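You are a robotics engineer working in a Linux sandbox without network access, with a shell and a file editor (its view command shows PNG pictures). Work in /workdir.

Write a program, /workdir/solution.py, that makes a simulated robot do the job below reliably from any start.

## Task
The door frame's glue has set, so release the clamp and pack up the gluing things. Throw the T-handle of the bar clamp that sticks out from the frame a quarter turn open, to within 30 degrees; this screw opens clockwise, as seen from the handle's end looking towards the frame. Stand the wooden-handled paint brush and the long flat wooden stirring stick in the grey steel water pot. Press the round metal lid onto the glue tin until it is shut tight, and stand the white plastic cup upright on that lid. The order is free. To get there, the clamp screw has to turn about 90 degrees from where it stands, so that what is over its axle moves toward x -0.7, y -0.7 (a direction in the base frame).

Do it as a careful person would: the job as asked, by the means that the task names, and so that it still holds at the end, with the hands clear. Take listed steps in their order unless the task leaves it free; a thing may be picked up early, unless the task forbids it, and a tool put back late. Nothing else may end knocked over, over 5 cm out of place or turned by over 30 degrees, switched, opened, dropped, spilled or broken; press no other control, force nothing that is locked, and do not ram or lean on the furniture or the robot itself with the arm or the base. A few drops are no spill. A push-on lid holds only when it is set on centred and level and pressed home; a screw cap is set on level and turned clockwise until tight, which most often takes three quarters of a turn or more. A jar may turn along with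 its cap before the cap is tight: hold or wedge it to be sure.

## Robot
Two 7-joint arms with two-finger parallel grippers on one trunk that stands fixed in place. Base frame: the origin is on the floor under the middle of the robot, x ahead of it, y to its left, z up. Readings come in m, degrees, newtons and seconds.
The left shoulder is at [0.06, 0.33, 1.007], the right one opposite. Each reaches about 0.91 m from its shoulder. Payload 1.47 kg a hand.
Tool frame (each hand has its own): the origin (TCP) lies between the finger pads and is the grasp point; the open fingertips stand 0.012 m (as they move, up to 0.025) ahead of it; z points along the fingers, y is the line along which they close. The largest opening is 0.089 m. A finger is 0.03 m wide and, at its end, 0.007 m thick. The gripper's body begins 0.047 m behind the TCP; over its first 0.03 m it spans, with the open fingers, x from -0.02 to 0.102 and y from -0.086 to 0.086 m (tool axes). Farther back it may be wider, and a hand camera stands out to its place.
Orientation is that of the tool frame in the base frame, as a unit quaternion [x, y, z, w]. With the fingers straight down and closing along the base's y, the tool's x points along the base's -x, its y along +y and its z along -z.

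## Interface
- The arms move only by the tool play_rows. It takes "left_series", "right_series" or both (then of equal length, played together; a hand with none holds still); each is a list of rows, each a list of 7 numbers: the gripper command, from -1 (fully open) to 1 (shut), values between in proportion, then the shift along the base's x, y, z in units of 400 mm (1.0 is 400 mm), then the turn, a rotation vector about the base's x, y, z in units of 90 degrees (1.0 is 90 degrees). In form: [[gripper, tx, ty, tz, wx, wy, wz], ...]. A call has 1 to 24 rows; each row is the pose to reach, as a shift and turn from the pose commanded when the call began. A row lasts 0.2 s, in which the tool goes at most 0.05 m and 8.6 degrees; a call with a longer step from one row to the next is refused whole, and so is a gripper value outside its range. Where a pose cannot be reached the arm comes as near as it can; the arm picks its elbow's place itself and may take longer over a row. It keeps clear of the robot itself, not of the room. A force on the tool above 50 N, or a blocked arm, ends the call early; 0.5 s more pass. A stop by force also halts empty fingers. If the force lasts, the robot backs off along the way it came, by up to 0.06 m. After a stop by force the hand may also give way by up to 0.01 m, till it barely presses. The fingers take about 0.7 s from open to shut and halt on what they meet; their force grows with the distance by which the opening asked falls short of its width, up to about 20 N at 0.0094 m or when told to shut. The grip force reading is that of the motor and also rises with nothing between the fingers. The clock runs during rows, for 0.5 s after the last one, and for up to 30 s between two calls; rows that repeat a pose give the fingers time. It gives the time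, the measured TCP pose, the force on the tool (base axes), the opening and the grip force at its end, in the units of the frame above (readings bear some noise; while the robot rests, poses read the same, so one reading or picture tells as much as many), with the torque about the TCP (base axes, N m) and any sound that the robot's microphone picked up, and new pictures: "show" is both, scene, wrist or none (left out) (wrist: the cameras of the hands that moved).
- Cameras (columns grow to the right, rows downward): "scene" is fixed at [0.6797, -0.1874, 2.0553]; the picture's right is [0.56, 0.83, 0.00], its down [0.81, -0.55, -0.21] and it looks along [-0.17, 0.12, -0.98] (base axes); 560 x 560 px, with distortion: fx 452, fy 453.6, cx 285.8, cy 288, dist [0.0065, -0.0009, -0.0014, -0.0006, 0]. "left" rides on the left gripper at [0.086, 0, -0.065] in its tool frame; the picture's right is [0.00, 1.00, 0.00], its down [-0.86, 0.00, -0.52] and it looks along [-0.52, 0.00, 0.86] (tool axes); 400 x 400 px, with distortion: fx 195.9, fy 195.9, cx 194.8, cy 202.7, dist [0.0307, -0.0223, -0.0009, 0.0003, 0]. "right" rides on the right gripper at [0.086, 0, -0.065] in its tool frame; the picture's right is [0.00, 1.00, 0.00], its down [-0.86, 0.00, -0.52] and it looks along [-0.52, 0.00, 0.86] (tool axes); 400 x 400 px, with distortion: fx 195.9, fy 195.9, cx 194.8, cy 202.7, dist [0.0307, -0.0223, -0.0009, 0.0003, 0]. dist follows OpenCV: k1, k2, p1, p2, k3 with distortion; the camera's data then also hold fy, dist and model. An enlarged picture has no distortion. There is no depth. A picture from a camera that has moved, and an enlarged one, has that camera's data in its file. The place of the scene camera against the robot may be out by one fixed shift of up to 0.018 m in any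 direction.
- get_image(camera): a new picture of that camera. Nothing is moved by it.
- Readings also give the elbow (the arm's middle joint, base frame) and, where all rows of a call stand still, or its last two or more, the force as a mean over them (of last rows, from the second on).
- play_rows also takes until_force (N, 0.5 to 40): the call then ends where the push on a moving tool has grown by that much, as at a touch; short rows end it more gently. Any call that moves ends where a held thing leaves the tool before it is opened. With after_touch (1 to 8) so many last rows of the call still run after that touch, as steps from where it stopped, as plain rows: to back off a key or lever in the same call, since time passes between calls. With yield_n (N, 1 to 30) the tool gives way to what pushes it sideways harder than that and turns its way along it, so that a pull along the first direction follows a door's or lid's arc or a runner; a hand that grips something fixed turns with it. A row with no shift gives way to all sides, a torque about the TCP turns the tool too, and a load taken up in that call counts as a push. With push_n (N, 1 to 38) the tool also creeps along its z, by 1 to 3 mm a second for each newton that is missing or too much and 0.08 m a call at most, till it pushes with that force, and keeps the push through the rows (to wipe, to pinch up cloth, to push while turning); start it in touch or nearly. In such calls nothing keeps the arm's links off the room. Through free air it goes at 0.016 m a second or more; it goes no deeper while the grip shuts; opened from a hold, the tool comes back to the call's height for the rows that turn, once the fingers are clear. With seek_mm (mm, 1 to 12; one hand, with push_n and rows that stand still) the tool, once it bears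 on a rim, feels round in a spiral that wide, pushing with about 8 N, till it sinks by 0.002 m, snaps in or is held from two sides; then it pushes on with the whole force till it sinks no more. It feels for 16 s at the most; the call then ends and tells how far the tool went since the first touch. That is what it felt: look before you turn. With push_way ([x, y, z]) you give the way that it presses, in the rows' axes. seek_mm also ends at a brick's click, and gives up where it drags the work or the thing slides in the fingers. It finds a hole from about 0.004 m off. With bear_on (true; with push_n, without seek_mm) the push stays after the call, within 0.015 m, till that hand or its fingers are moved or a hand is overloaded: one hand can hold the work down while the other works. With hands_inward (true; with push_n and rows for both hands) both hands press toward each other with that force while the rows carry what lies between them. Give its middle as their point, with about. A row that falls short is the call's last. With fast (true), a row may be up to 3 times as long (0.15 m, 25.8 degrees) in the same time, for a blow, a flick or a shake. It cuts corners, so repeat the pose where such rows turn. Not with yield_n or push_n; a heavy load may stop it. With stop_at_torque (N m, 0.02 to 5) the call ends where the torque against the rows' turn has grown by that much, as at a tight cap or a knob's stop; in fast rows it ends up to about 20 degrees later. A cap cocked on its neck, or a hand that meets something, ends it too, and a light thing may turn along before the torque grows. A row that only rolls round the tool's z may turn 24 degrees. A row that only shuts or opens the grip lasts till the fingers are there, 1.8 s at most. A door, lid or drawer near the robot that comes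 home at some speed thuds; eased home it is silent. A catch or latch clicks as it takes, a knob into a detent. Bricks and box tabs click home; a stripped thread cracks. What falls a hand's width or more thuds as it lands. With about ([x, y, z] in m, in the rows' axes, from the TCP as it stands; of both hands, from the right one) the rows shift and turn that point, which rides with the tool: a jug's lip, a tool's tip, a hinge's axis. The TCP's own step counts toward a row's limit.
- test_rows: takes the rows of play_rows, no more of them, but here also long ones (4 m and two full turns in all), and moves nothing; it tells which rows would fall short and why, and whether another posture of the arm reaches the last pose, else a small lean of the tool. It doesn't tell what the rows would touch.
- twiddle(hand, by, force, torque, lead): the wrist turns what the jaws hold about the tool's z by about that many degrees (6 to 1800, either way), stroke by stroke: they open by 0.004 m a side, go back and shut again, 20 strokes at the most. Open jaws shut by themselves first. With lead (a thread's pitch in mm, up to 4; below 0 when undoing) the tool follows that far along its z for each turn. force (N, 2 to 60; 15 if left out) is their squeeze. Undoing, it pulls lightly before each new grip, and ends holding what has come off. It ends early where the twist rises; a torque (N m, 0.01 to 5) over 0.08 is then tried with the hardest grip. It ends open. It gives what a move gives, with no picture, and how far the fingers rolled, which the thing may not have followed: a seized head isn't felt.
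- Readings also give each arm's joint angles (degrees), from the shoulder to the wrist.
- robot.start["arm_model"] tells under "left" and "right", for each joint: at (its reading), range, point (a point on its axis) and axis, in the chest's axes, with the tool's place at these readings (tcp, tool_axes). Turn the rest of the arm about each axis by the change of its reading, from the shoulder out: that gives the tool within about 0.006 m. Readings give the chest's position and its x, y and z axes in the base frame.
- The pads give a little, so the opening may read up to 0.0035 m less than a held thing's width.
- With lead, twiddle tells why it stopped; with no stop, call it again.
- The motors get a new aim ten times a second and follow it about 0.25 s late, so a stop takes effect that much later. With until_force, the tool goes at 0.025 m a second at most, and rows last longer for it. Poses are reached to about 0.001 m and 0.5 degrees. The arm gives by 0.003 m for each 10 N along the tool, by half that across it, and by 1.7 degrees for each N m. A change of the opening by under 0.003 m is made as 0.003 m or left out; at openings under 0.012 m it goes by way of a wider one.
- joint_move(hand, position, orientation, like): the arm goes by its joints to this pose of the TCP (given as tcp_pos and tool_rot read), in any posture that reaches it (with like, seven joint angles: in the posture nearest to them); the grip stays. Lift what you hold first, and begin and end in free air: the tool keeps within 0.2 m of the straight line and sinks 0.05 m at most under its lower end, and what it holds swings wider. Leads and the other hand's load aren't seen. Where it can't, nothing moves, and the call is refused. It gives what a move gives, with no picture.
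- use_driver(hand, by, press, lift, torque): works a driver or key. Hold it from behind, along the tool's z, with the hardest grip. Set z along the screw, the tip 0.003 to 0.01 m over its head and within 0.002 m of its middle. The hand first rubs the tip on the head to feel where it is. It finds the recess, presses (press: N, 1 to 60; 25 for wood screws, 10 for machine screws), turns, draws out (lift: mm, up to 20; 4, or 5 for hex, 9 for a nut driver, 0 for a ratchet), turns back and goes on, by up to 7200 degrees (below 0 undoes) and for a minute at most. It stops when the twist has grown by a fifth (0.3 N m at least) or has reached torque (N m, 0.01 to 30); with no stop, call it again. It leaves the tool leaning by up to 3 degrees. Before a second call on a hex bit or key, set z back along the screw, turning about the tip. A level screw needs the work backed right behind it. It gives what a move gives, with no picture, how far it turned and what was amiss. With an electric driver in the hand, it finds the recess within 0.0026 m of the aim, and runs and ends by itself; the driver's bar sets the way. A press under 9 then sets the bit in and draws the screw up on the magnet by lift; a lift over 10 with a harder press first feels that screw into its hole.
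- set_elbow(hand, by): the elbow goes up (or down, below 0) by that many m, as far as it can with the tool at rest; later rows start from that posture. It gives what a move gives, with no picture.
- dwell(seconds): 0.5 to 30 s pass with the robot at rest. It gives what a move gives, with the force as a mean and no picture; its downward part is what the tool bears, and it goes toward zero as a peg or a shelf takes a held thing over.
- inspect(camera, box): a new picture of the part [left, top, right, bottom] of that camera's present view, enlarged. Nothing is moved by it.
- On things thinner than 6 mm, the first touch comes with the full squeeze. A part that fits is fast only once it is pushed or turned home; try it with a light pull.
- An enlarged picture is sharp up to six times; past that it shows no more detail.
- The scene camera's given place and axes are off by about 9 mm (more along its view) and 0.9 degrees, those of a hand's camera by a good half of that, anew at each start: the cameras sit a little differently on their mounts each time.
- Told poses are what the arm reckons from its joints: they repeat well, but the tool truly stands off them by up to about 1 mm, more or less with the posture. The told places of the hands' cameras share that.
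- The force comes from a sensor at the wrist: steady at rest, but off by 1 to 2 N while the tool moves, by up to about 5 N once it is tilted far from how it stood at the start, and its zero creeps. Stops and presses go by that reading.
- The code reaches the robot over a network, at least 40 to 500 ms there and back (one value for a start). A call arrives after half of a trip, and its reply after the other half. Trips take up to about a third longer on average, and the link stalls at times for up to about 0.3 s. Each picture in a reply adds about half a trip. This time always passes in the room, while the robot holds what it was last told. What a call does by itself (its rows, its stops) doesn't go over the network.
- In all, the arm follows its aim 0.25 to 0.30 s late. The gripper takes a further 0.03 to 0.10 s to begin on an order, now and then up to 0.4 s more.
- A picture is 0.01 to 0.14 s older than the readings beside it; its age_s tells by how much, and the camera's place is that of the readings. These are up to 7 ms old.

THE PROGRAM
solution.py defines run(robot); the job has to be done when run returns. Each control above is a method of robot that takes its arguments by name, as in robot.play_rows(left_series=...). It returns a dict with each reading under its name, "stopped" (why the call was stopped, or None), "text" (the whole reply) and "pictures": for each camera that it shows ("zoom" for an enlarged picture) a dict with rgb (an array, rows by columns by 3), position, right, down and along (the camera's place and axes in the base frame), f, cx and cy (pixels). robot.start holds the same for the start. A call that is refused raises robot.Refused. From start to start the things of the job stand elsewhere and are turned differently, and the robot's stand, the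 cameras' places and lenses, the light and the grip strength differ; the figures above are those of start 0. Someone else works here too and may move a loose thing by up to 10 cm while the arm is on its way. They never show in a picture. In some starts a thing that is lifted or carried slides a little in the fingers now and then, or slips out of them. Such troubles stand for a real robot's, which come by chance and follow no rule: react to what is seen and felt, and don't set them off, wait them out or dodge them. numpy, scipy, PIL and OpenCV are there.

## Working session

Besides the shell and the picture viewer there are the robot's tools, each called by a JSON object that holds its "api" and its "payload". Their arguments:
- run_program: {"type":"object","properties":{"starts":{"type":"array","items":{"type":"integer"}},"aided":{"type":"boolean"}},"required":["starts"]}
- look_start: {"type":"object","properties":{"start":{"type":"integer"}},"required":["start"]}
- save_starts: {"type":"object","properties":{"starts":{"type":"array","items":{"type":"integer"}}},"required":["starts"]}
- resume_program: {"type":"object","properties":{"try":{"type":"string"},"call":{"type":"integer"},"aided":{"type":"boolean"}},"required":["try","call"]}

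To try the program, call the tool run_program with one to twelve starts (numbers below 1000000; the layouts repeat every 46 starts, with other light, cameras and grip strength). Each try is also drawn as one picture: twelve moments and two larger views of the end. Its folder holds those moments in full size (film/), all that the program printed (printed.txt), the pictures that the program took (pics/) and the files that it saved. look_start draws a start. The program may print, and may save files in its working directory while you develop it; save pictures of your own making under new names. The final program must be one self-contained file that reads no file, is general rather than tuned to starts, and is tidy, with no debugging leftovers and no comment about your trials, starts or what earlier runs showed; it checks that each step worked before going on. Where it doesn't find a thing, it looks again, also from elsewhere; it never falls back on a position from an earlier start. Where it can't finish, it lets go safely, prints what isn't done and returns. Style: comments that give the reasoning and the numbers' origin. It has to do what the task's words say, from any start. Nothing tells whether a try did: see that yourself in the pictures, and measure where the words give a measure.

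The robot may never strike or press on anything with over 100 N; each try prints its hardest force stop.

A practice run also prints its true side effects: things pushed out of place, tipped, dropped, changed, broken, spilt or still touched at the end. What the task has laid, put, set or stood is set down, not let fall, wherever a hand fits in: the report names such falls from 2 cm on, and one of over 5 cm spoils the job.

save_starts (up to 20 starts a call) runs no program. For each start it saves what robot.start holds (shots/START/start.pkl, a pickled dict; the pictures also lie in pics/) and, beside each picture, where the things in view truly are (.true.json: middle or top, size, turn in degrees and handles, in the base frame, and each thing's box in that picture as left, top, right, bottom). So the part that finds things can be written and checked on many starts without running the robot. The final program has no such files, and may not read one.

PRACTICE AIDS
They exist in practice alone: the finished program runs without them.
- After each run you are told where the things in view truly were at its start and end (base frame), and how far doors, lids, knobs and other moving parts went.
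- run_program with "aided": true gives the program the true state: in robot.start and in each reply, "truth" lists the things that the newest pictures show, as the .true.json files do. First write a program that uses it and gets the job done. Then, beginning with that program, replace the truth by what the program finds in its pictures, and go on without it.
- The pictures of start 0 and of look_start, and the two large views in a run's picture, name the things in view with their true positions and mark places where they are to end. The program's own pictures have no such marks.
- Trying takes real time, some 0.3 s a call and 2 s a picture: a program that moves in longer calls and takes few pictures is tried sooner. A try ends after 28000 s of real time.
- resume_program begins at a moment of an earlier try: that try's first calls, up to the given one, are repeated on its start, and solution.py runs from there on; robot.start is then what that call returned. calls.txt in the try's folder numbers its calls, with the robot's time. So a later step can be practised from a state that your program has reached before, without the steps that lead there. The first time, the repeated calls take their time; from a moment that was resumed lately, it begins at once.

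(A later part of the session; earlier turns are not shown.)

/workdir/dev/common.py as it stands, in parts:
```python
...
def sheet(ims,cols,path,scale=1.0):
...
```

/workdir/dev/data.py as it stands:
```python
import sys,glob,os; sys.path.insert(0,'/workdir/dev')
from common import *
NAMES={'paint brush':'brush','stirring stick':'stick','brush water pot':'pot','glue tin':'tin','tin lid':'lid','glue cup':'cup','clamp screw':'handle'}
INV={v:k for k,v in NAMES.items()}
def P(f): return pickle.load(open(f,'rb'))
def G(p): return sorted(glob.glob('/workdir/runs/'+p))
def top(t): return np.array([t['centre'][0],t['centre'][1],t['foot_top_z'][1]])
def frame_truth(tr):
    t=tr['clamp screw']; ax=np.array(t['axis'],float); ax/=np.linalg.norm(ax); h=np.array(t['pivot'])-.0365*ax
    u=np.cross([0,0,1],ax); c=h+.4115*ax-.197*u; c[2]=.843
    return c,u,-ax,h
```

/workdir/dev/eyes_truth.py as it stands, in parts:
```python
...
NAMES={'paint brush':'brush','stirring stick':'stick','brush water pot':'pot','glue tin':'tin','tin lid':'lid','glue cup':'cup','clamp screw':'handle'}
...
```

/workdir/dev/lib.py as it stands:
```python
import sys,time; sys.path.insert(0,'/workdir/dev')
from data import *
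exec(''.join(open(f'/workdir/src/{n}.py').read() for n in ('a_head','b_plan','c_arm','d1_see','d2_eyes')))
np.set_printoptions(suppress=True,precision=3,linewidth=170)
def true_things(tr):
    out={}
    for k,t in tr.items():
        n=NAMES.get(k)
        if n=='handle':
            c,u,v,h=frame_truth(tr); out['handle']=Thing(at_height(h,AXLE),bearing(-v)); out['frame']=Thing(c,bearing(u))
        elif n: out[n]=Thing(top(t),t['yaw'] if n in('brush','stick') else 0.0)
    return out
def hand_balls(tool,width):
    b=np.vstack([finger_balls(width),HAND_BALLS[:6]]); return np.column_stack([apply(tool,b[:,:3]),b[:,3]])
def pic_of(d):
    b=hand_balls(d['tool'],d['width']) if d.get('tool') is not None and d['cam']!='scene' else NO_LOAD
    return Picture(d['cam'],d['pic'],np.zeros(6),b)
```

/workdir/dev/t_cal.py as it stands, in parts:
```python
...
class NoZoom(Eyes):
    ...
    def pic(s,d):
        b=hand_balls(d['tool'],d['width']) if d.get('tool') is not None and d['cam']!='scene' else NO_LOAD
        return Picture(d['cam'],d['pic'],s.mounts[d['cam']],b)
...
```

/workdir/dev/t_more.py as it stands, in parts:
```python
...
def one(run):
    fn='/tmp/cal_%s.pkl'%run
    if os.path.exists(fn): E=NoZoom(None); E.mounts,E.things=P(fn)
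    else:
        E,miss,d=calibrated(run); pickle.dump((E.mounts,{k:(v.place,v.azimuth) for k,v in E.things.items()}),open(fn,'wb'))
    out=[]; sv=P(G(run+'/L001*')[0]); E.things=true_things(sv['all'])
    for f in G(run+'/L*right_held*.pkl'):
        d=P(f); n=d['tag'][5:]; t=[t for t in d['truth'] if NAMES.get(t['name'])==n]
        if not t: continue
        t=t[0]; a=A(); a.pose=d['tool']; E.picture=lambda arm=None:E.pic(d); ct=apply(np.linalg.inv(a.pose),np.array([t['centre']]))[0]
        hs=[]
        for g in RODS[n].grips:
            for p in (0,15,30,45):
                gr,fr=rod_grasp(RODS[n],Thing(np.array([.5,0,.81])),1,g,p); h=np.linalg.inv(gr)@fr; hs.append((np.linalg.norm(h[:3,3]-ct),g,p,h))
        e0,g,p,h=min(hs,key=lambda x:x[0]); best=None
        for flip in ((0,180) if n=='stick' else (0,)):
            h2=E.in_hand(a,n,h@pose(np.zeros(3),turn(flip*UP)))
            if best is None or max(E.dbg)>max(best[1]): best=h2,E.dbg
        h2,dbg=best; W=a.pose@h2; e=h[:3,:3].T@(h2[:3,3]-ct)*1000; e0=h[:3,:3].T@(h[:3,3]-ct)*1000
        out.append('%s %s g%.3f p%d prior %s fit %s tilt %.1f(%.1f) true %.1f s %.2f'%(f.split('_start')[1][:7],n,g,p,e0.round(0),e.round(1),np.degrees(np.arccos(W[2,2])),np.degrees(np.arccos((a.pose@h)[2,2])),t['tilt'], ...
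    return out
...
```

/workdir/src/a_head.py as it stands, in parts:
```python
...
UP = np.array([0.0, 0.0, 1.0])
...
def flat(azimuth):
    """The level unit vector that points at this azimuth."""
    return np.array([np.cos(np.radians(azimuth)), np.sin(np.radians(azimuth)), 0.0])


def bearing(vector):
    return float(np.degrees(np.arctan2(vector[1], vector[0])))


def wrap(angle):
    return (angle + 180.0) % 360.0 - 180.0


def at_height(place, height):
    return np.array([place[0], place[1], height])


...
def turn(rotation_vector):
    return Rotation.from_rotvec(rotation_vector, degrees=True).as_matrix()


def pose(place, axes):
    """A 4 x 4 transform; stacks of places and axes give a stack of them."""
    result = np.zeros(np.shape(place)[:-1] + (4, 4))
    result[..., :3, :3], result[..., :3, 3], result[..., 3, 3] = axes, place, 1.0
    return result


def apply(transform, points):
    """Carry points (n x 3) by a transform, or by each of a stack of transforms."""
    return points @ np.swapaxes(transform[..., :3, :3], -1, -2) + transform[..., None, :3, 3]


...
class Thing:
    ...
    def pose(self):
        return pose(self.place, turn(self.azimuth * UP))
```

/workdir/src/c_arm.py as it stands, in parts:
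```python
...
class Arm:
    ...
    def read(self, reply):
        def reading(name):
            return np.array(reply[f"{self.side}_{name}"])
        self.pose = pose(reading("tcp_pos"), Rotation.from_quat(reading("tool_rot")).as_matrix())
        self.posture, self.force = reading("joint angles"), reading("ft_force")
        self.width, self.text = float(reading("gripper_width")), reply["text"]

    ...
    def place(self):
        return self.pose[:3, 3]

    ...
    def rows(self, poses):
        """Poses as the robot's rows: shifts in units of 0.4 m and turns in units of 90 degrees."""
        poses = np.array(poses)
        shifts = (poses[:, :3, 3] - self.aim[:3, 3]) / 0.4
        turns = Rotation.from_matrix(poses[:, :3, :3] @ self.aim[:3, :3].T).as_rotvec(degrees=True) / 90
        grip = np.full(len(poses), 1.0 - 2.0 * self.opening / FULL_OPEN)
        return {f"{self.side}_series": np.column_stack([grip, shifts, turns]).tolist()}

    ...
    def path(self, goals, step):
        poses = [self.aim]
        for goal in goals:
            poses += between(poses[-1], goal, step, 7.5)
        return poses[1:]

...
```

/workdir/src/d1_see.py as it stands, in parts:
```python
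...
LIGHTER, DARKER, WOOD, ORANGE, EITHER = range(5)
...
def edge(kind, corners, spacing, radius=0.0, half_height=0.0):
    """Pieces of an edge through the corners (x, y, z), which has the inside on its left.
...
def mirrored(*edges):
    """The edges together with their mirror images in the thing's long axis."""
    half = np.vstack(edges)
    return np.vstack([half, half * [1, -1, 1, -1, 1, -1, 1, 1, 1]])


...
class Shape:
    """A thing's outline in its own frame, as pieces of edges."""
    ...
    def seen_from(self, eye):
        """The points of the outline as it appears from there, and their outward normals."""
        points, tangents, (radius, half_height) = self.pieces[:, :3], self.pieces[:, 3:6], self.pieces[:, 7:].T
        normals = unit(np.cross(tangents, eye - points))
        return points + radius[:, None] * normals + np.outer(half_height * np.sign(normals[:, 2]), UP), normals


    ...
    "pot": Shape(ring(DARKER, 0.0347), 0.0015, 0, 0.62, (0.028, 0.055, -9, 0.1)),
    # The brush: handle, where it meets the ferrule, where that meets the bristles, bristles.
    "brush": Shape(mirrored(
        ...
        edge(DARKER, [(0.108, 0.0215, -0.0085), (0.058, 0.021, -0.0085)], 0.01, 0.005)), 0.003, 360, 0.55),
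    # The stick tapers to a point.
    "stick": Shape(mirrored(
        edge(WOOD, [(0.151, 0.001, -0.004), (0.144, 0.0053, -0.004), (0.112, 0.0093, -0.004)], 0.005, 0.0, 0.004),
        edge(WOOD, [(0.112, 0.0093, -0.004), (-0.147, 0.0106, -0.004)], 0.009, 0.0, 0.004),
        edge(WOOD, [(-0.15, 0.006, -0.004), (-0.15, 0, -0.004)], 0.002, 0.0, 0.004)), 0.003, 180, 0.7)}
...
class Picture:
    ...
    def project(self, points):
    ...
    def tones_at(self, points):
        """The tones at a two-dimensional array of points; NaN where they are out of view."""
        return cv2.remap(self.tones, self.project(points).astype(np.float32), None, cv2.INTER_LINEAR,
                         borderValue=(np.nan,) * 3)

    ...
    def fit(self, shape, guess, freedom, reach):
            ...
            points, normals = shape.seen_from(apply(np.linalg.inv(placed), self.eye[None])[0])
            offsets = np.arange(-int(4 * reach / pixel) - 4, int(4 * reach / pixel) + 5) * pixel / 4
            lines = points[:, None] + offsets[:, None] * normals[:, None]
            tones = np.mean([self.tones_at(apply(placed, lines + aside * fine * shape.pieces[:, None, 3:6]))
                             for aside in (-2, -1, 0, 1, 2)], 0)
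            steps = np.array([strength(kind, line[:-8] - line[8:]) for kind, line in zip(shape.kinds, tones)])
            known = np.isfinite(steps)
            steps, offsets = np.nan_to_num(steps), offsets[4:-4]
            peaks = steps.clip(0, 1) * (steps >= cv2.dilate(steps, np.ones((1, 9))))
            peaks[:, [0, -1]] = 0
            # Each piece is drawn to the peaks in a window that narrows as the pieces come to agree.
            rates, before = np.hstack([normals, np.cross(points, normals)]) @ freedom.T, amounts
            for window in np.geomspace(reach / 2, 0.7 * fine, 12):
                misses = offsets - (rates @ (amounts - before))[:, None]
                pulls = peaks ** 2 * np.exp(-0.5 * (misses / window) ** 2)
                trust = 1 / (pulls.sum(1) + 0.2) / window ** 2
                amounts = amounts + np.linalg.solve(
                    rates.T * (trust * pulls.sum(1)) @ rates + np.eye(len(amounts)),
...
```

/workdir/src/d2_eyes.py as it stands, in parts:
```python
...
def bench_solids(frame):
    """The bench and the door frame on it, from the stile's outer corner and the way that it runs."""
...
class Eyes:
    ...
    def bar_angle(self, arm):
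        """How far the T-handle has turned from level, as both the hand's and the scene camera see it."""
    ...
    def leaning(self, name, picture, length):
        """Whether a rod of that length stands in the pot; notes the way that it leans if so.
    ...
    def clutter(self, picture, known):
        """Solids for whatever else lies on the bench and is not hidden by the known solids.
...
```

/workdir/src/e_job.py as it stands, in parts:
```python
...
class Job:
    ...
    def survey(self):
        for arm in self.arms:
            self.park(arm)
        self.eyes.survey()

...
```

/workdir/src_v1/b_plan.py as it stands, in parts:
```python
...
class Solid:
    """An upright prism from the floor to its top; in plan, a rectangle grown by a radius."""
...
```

```bash
cd /workdir && cat > dev/t_ov.py <<'EOF'
from t_more import *
ims=[]
for run,fn,g,p,flip in (('15','L022',-.06,45,0),('22','L028',-.035,0,0),('34','L025',-.06,30,0),('2','L031',-.035,30,0),('22','L034',-.07,15,0),('34','L031',-.07,30,180)):
    E=NoZoom(None); E.mounts,_=P('/tmp/cal_017_start%s.pkl'%run); d=P(G('017_start%s/%s*'%(run,fn))[0]); n=d['tag'][5:]
    t=[t for t in d['truth'] if NAMES.get(t['name'])==n][0]; pic=E.pic(d)
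    W=pose(np.array(t['centre'])+THICKNESS[n]/2*UP,turn(t['yaw']*UP))
    pts,_=SHAPES[n].seen_from(apply(np.linalg.inv(W),pic.eye[None])[0]); uv=pic.project(apply(W,pts))
    im=cv2.resize(d['pic']['rgb'],None,fx=2.5,fy=2.5,interpolation=cv2.INTER_CUBIC)
    for q in uv: cv2.circle(im,tuple(int(round(x)) for x in (q+.5)*2.5-.5),2,(0,255,0),-1)
    ims.append(im[:,330:650])
sheet(ims,6,'/workdir/viz/a.png')
EOF
cd dev && python3 t_ov.py
```

```text
(no output)
```

View /workdir/viz/a.png

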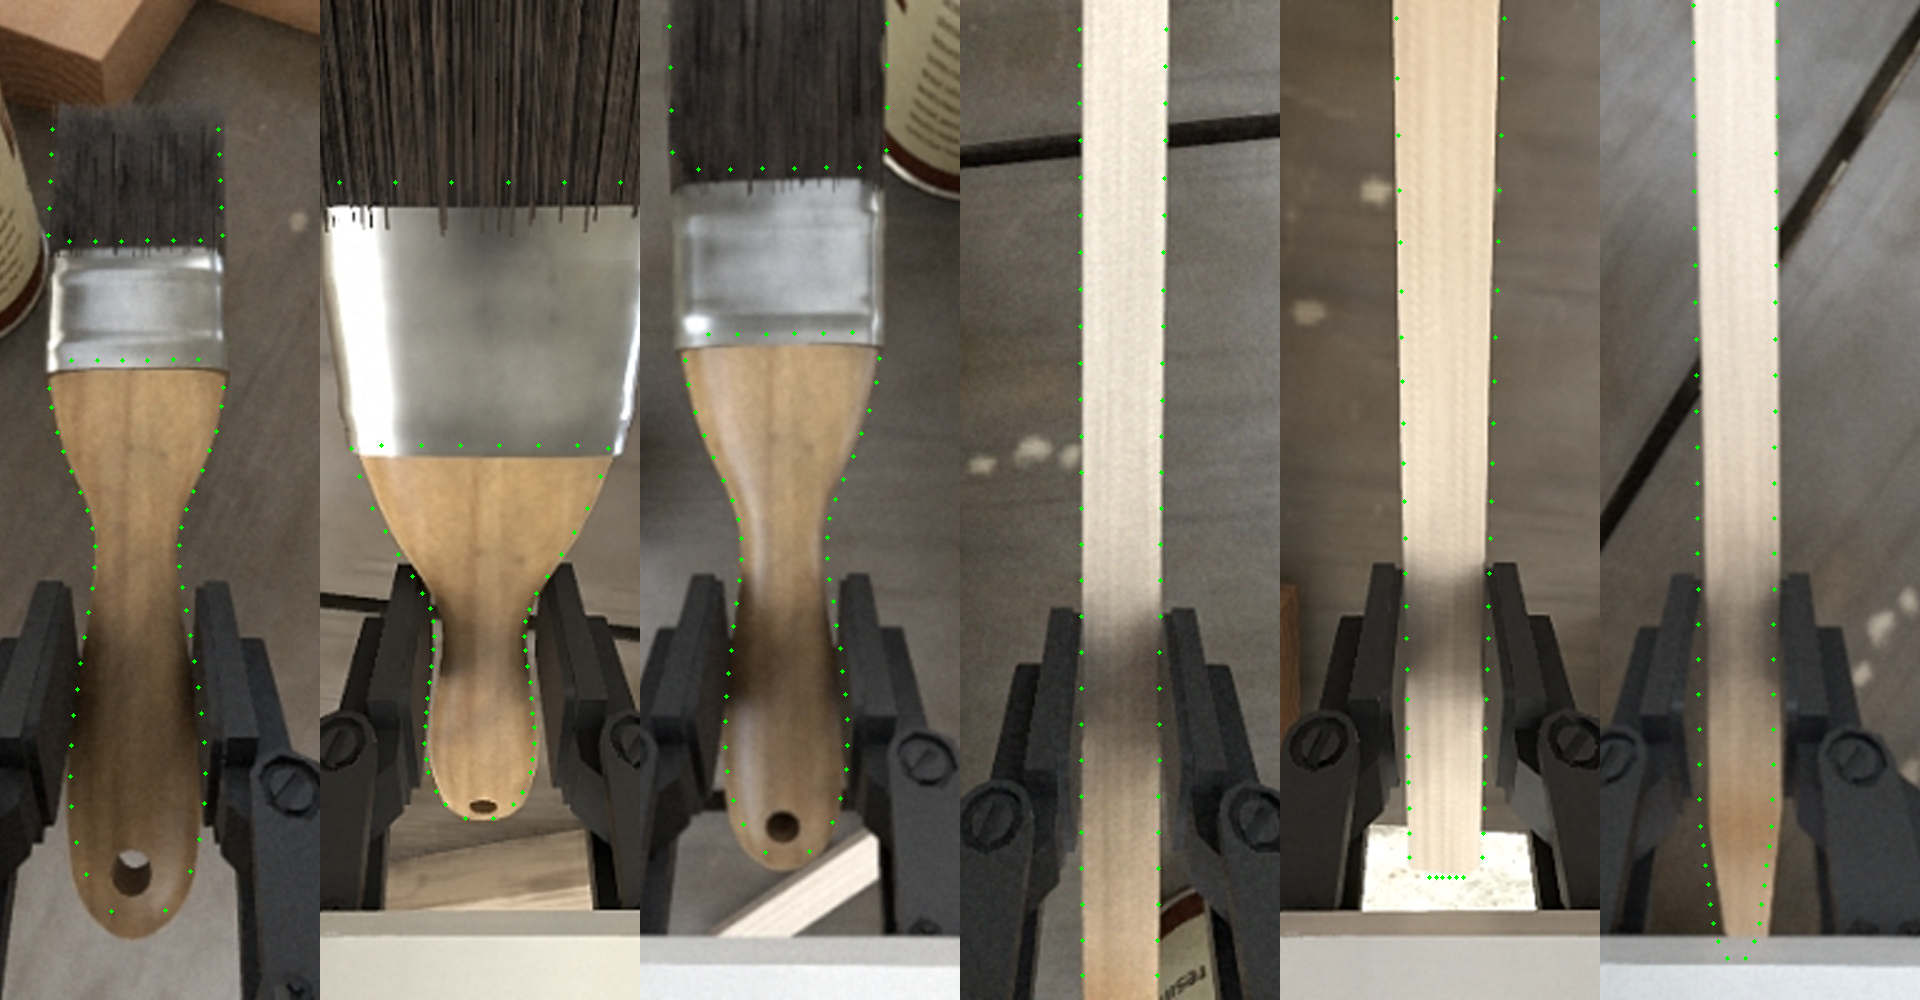

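```bash
cd /workdir && python3 - <<'EOF'
s=open('src/d1_see.py').read()
a=s.index('    # The brush: handle'); b=s.index('    # The stick tapers')
s=s[:a]+'''    # The brush: handle, the ferrule's two ends and its side, bristles.
    "brush": Shape(mirrored(
        edge(WOOD, [(x, y, -0.0085) for x, y in (
            (0.015, 0.0185), (0.003, 0.0168), (-0.012, 0.0113), (-0.022, 0.0066), (-0.032, 0.0045), (-0.042, 0.005),
            (-0.057, 0.0073), (-0.08, 0.0098), (-0.094, 0.009), (-0.105, 0.0055), (-0.109, 0.0))], 0.006, 0.006),
        edge(ORANGE, [(0.015, 0, -0.001), (0.015, 0.02, -0.001)], 0.006),
        edge(DARKER, [(0.052, 0.022, -0.001), (0.052, 0, -0.001)], 0.006),
        edge(EITHER, [(0.052, 0.0195, -0.0085), (0.016, 0.0195, -0.0085)], 0.009, 0.006),
        edge(DARKER, [(0.106, 0.0215, -0.0085), (0.056, 0.021, -0.0085)], 0.01, 0.005)), 0.003, 360, 0.55),
'''+s[b:]
s=s.replace('''            peaks = steps.clip(0, 1) * (steps >= cv2.dilate(steps, np.ones((1, 9))))
''','''            # The logarithm would shift an edge toward its dark side, so it is undone to place it.
            plain = steps * np.nan_to_num(np.exp((tones[:, :-8, 0] + tones[:, 8:, 0]) / 2))
            peaks = steps.clip(0, 1) * (plain >= cv2.dilate(plain, np.ones((1, 9))))
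''')
open('src/d1_see.py','w').write(s)
s=open('dev/t_more.py').read()
s=s.replace("h2,dbg=best;","h2,dbg=best; true_h=None;")
s=s.replace("        out.append(","""        up=t['tilt']>45 and t['tilt']<135
        if not up:
            fl=abs(wrap(bearing(W[:3,0])-t['yaw']))>90
            ref=np.linalg.inv(h2)@np.linalg.inv(a.pose)@pose(np.array(t['centre']),turn((t['yaw']+180*fl)*UP)); sg=1
        else:
            h3=h2@ref; W3=a.pose@h3; e3=h[:3,:3].T@(h3[:3,3]-ct)*1000
            out.append('      diff %s tilt %.1f'%(e3.round(1),np.degrees(np.arccos(W3[2,2]))))
        out.append(""")
open('dev/t_more.py','w').write(s)
EOF
rm /tmp/cal_*; cd dev && OMP_NUM_THREADS=1 python3 t_more.py | cut -c1-110;  python3 t_prof.py | grep -v steps
```

```text
13/L029 brush g-0.035 p0 prior [-0.  1.  0.] fit [-0.3  0.1 -0.5] tilt 0.3(0.3) true 1.0 s 0.87
      diff [-1.5 -0.9 -3.4] tilt 94.6
13/L031 brush g-0.035 p0 prior [-4. -0.  3.] fit [-1.9 -0.7 -3.9] tilt 94.3(90.3) true 93.0 s 0.74
13/L035 stick g-0.070 p30 prior [-0. -1.  2.] fit [ 6.1  0.1 -2.2] tilt 0.3(0.1) true 0.0 s 1.00
      diff [ 0.6  0.3 -1.1] tilt 89.4
13/L037 stick g-0.070 p30 prior [-0.  0.  1.] fit [ 6.7  0.4 -3.3] tilt 89.7(89.5) true 90.0 s 0.96
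15/L022 brush g-0.060 p45 prior [-0.  0.  2.] fit [ 0.6 -0.2  0.7] tilt 1.2(0.1) true 0.0 s 0.81
      diff [-1.   0.3  0.9] tilt 93.1
15/L024 brush g-0.060 p45 prior [0. 0. 7.] fit [-0.3  0.1  1.6] tilt 94.2(90.0) true 95.0 s 0.71
15/L028 stick g-0.070 p45 prior [0. 0. 2.] fit [ 2.5  1.  -1.4] tilt 0.6(0.3) true 1.0 s 0.99
      diff [-1.2 -1.4  1.1] tilt 92.4
15/L030 stick g-0.070 p45 prior [ 2. -1.  5.] fit [ 1.2 -0.3 -0.4] tilt 91.9(90.4) true 92.0 s 0.85
16/L040 stick g-0.105 p30 prior [ 1.  0. -0.] fit [ 2.1 -0.  -4.4] tilt 2.8(0.1) true 0.0 s 0.79
      diff [ 0.8 -1.2  5.1] tilt 87.9
16/L042 stick g-0.105 p30 prior [2. 0. 2.] fit [ 3.  -1.3  0.8] tilt 90.7(89.9) true 90.0 s 0.80
2/L022_ brush g-0.060 p30 prior [-1.  0.  1.] fit [ 0.4 -0.8  0.9] tilt 0.7(0.4) true 1.0 s 0.87
      diff [1.8 0.6 2. ] tilt 89.5
2/L024_ brush g-0.060 p30 prior [ 1. -0.  1.] fit [ 2.2 -0.1  2.9] tilt 90.1(89.8) true 90.0 s 0.81
2/L031_ stick g-0.035 p30 prior [-1. -1.  1.] fit [-0.2 -0.3 -1.6] tilt 1.0(0.0) true 180.0 s 0.91
2/L036_ stick g-0.035 p30 prior [ 1. -1. -0.] fit [ 2.  -0.1 -1.5] tilt 0.3(0.1) true 179.0 s 0.89
22/L028 brush g-0.035 p0 prior [-0. -0. -0.] fit [-0.8 -1.3 -1.1] tilt 0.3(0.3) true 0.0 s 0.92
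      diff [3.5 2.5 1.6] tilt 87.5
22/L030 brush g-0.035 p0 prior [1. 1. 0.] fit [2.9 1.2 0.5] tilt 87.7(90.2) true 90.0 s 0.85
22/L034 stick g-0.070 p15 prior [ 0.  0. -1.] fit [-5.7  1.  -3.2] tilt 3.5(0.2) true 0.0 s 0.77
      diff [5.7 1.3 3. ] tilt 86.6
22/L036 stick g-0.070 p15 prior [1. 1. 0.] fit [ 0.2  2.4 -0.5] tilt 90.0(90.1) true 90.0 s 0.68
22/L041 stick g-0.070 p15 prior [1. 0. 0.] fit [-5.6  1.4 -2.9] tilt 3.1(0.2) true 0.0 s 0.78
      diff [0.4 0.2 2. ] tilt 89.7
22/L043 stick g-0.070 p15 prior [1. 0. 1.] fit [-5.2  1.6 -0.8] tilt 92.8(90.0) true 90.0 s 0.70
34/L025 brush g-0.060 p30 prior [-1. -0.  1.] fit [0.1 0.6 0.9] tilt 0.9(0.1) true 0.0 s 0.83
      diff [ 1.4 -0.1  0.7] tilt 89.6
34/L027 brush g-0.060 p30 prior [ 0. -1.  2.] fit [1.5 0.5 1.6] tilt 90.5(90.0) true 90.0 s 0.81
34/L031 stick g-0.070 p30 prior [ 0. -1.  0.] fit [-0.4 -0.9 -2. ] tilt 0.8(0.1) true 0.0 s 0.96
      diff [1.8 2.4 0.8] tilt 90.7
34/L033 stick g-0.070 p30 prior [-0. -0.  1.] fit [ 1.3  1.5 -1.2] tilt 91.5(90.0) true 90.0 s 0.86
5/L031_ brush g-0.060 p30 prior [0. 1. 1.] fit [-2.7  0.9  2.5] tilt 0.0(0.1) true 0.0 s 0.84
      diff [ 0.8 -0.6  2. ] tilt 91.3
5/L033_ brush g-0.060 p30 prior [ 1. -1.  4.] fit [-1.7  0.4  4.6] tilt 91.3(89.9) true 92.0 s 0.73
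5/L040_ stick g-0.070 p15 prior [-0. -1. -1.] fit [-2.3  0.4  0. ] tilt 0.4(0.2) true 1.0 s 0.79
5/L045_ stick g-0.070 p15 prior [0. 1. 1.] fit [-1.2  1.  -0.3] tilt 1.0(0.1) true 0.0 s 0.72
      diff [-1.3  0.5  1.5] tilt 89.5
5/L047_ stick g-0.070 p15 prior [ 0. -0.  2.] fit [-2.5  1.5  1.2] tilt 90.5(90.0) true 90.0 s 0.57
Traceback (most recent call last):
  File "/workdir/dev/t_prof.py", line 9, in <module>
    th,s=p.fit_lying(sh,c,0.005)
         ~~~~~~~~~~~^^^^^^^^^^^^
TypeError: Picture.fit_lying() takes 3 positional arguments but 4 were given
```

```bash
cd /workdir && cat > dev/t_w.py <<'EOF'
from t_cal import *
xs=np.arange(-.145,.15,.01); ys=np.arange(-.016,.016,.0001); rows=[]; ends=[]
for run in [f.split('/')[-1] for f in G('017_start*')]:
    E=NoZoom(None); E.mounts,_=P('/tmp/cal_%s.pkl'%run)
    for f in G(run+'/L*right_stick.pkl')[:2]:
        d=P(f); t=true_things(d['all'])['stick']; p=E.pic(d); raw=d['pic']['rgb'].astype('f').mean(2)
        def samp(pts): return cv2.remap(raw,p.project(apply(t.pose,pts)).astype('f'),None,cv2.INTER_LINEAR,borderValue=np.nan)
        v=samp(np.stack(np.meshgrid(xs,ys,0,indexing='ij'),-1)[:,:,0]); g=v[:,8:]-v[:,:-8]
        hid=~np.isfinite(p.tones_at(apply(t.pose,np.stack(np.meshgrid(xs,ys,0,indexing='ij'),-1)[:,:,0]))).all((1,2))
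        g=np.nan_to_num(g); lo=ys[4:-4][g.argmax(1)]; hi=ys[4:-4][g.argmin(1)]
        ok=(~hid)&(g.max(1)>25)&(g.min(1)<-25)
        rows.append(np.where(ok,[(hi-lo)/2,(hi+lo)/2-np.median(((hi+lo)/2)[ok])],np.nan)*1000)
        xe=np.arange(-.17,.17,.0002); v=samp(np.stack(np.meshgrid(xe,[0.0],0),-1)[:,:,0])[0]; g=np.nan_to_num(v[5:]-v[:-5])
        ends.append([xe[g[:200].argmax()+2] if g[:200].max()>30 else np.nan, xe[len(g)-200+g[-200:].argmin()+2] if g[-200:].min()<-30 else np.nan])
R=np.nanmedian(rows,0)
print(' '.join('%d:%.2f/%.1f'%(round(x*1000),w,c) for x,w,c in zip(xs,*R))); print(np.nanmedian(ends,0))
EOF
cd dev && python3 t_w.py
```

```text
-145:10.45/0.2 -135:10.35/0.2 -125:10.35/-0.2 -115:10.30/-0.1 -105:10.40/-0.1 -95:10.30/-0.0 -85:10.17/-0.1 -75:10.05/-0.0 -65:10.05/-0.0 -55:10.02/0.0 -45:9.87/0.0 -35:9.77/0.0 -25:9.70/0.0 -15:9.95/0.0 -5:9.85/0.1 5:9.70/0.0 15:9.65/0.0 25:9.62/0.0 35:9.65/0.2 45:9.60/0.1 55:9.45/0.0 65:9.40/-0.0 75:9.40/-0.1 85:9.45/-0.3 95:9.45/-0.4 105:9.45/-0.6 115:9.00/-0.7 125:7.95/-0.6 135:6.60/-0.4 145:4.70/-0.1
[-0.15   0.148]
```

```bash
cd /workdir && sed -i 's/(0.151, 0.001, -0.004), (0.144, 0.0053, -0.004), (0.112, 0.0093, -0.004)\]/(0.149, 0.001, -0.004), (0.144, 0.005, -0.004), (0.112, 0.0092, -0.004)]/; s/\[(0.112, 0.0093, -0.004), (-0.147, 0.0106, -0.004)\]/[(0.112, 0.0092, -0.004), (-0.147, 0.0104, -0.004)]/' src/d1_see.py && cat > dev/t_rest.py <<'EOF'
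from t_cal import *
class A: pass
def one(run):
    E=NoZoom(None); E.mounts,_=P('/tmp/cal_%s.pkl'%run)
    svs=G(run+'/L*survey.pkl'); sv=P(svs[0]); E.things=true_things(sv['all']); out=[run[9:]]
    for f,sc in zip(G(run+'/L*bar.pkl'),(P(run and G(run+'/Z_handle.pkl')[0]),P(svs[-1]))):
        d=P(f); E.picture=lambda arm=None:E.pic(d if arm else sc); E.things=true_things(sv['all']); h=E.things['handle'].place
        try: a=E.bar_angle(1)
        except Trouble as e: a=str(e)
        out.append('bar %s true %.0f %s'%(a,d['all']['clamp screw']['now'],((E.things['handle'].place-h)*1000).round(0)))
    for s in (svs[0],svs[-1]):
        d=P(s); E.things=true_things(d['all'])
        for n,L in (('brush',.222),('stick',.302)):
            t=d['all'][INV[n]]; pot=E.things['pot'].place; E.leaning(n,E.pic(d),L)
            out.append('%s %.2f %s'%(n[0],E.dbg[0],E.dbg[1] if E.dbg[0]>.4 else '')+(' T(%.0f,%.0f)'%(bearing(np.array(t['centre'])-pot)%360,t['tilt']) if t['centre'][2]>.85 else ''))
    E.things=true_things(sv['all']); p=E.pic(sv); B=bench_solids(E.things['frame']); known=[B[k] for k in('stile','rail')]
    for n,t in E.things.items():
        if n in('brush','stick'): known.append(Solid(t.place,t.place[2],0,t.azimuth,(.11,.026) if n=='brush' else (.151,.01)))
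        elif n in THICKNESS: known.append(Solid(t.place,t.place[2],{'tin':.059,'lid':.055,'cup':.038,'pot':.036}[n]))
    im=sv['pic']['rgb'].copy()
    for s in E.clutter(p,known):
        c=[at_height(s.centre,.83)+flat(s.azimuth)*a*(s.halves[0]+s.radius)+flat(s.azimuth+90)*b*(s.halves[1]+s.radius) for a,b in((1,1),(1,-1),(-1,-1),(-1,1))]
        cv2.polylines(im,[p.project(np.array(c)).astype(np.int32)],True,(0,255,0),1)
    return ' | '.join(out),im
if __name__=='__main__':
    R=Pool(2).map(one,[f.split('/')[-1] for f in G('017_start*')])
    for l,_ in R: print(l)
    sheet([i for _,i in R],4,'/workdir/viz/a.png',.8)
EOF
cd dev && OMP_NUM_THREADS=1 python3 t_rest.py
```

```text
13 | bar 2.0 true -0 [ 1. -1.  0.] | bar 92.0 true 88 [ 1. -3.  0.] | b 0.92 [55  6] | s 0.96 [25 21] | b 1.00 [195  15] T(203,69) | s 1.00 [185  15] T(180,71)
15 | bar -4.0 true -0 [3. 1. 0.] | bar 86.0 true 88 [ 1. -0.  0.] | b 0.48 [65 18] | s 0.57 [320  30] | b 1.00 [70 27] T(176,85) | s 1.00 [70 18] T(77,112)
16 | bar 2.0 true -0 [1. 1. 0.] | bar 80.0 true 89 [ 1. -1.  0.] | b 0.99 [285  18] | s 1.00 [295   3] | b 1.00 [0 3] | s 1.00 [0 6] T(335,85)
2 | bar 2.0 true -0 [ 3. -0.  0.] | bar 86.0 true 88 [ 1. -0.  0.] | b 0.19  | s 0.58 [40 30] | b 1.00 [35  3] T(104,69) | s 1.00 [25  3]
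22 | bar -4.0 true -0 [ 1. -1.  0.] | bar 86.0 true 88 [ 2. -2.  0.] | b 0.50 [70 27] | s 0.51 [50 12] | b 1.00 [65 18] T(67,69) | s 1.00 [70 27] T(57,71)
34 | bar 2.0 true -0 [0. 0. 0.] | bar 86.0 true 87 [-0. -2.  0.] | b 0.55 [20 15] | s 0.50 [25 21] | b 1.00 [30  9] T(183,69) | s 1.00 [25 21] T(210,72)
5 | bar -4.0 true -0 [ 3. -1.  0.] | bar 92.0 true 90 [ 3. -4.  0.] | b 0.65 [255   9] | s 0.57 [145  30] | b 1.00 [45 15] T(56,69) | s 1.00 [65 18] T(49,70)
7 | bar 2.0 true -0 [ 1. -4.  0.] | bar 80.0 true 90 [ 1. -4.  0.] | b 0.75 [100  30] | s 0.84 [100  30] | b 0.77 [105  30] | s 0.78 [100  30]
```

View /workdir/viz/a.png

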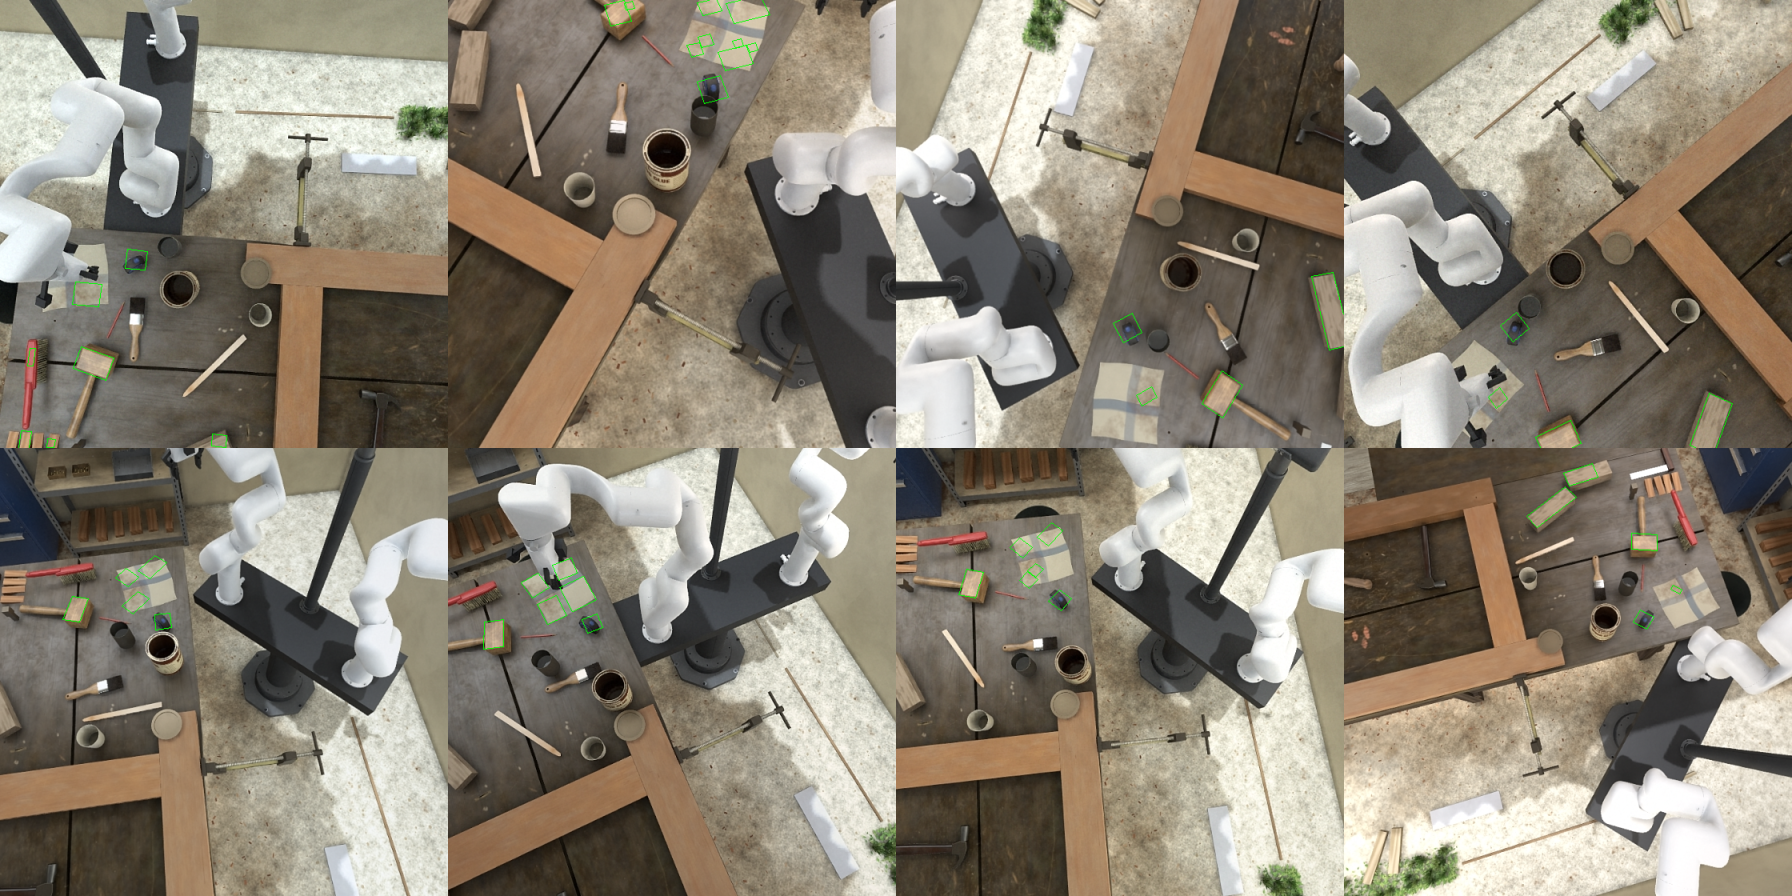

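```bash
cd /workdir && python3 - <<'EOF'
import sys; sys.path.insert(0,'/workdir/dev')
from data import *
for r in G('01[67]_start*'):
    d=P(sorted(glob.glob(r+'/L*survey.pkl'))[-1]); a=d['all']; pot=np.array(a['brush water pot']['centre'])
    print(r[-8:],[(n,a[INV[n]]['foot_top_z'],a[INV[n]]['tilt'],(np.array(a[INV[n]]['centre'])-pot)[:2].round(3).tolist()) for n in('brush','stick')], [l.strip() for l in open(r+'/printed.txt') if l.startswith('high')])
EOF
grep -h -i "left the tool\|REFUSED" runs/017_start*/printed.txt | cut -c1-220 | sort | uniq | head
```

```text
6_start0 [('brush', [0.802, 1.014], 69, [0.0, 0.021]), ('stick', [0.804, 1.094], 72, [-0.002, 0.019])] ['high -0.001160700039786966', 'high -0.0010971554623675495']
_start13 [('brush', [0.802, 1.014], 69, [-0.019, -0.008]), ('stick', [0.803, 1.091], 71, [-0.022, 0.0])] ['high 0.0015178311046615267', 'high -0.0009828107961118437']
_start15 [('brush', [0.803, 1.024], 85, [-0.016, 0.001]), ('stick', [0.8, 1.073], 112, [0.01, 0.045])] ['high -0.007673212642257954', 'high -0.002712401286367072']
_start16 [('brush', [0.8, 0.817], 0, [0.213, -0.097]), ('stick', [0.801, 1.08], 85, [0.04, -0.019])] ['high -0.0033474155053119237']
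7_start2 [('brush', [0.802, 1.014], 69, [-0.005, 0.02]), ('stick', [0.8, 0.808], 180, [0.221, -0.239])] ['high -0.002185411558406569']
_start22 [('brush', [0.802, 1.014], 69, [0.008, 0.019]), ('stick', [0.804, 1.092], 71, [0.011, 0.017])] ['high -0.002674492784410565', 'high 0.021583464163796418', 'high 0.019106109373685065']
_start34 [('brush', [0.802, 1.014], 69, [-0.021, -0.001]), ('stick', [0.803, 1.093], 72, [-0.019, -0.011])] ['high -0.0020999999999999908', 'high -0.0013047818868021643']
7_start5 [('brush', [0.802, 1.014], 69, [0.012, 0.018]), ('stick', [0.804, 1.091], 70, [0.014, 0.016])] ['high -0.002710320984908088', 'high -0.0026664576682287056']
7_start7 [('brush', [0.8, 0.817], 0, [0.138, 0.025]), ('stick', [0.799, 0.821], 90, [0.366, 0.101])] []
  #118 play_rows ['stopped in row 9 (right hand): the held thing left the tool; the commanded pose is now the measured one']
  #143 play_rows ['stopped in row 9 (right hand): the held thing left the tool; the commanded pose is now the measured one']
  #152 play_rows ['stopped in row 6 (right hand): the held thing left the tool; the commanded pose is now the measured one']
  #153 play_rows ['stopped in row 5 (right hand): the held thing left the tool; the commanded pose is now the measured one']
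  #177 joint_move REFUSED it found no way there; nothing moved
  #178 joint_move REFUSED it found no way there; nothing moved
  #179 joint_move REFUSED it found no way there; nothing moved
  #180 joint_move REFUSED it found no way there; nothing moved
  #181 joint_move REFUSED it found no way there; nothing moved
  #182 joint_move REFUSED it found no way there; nothing moved
```

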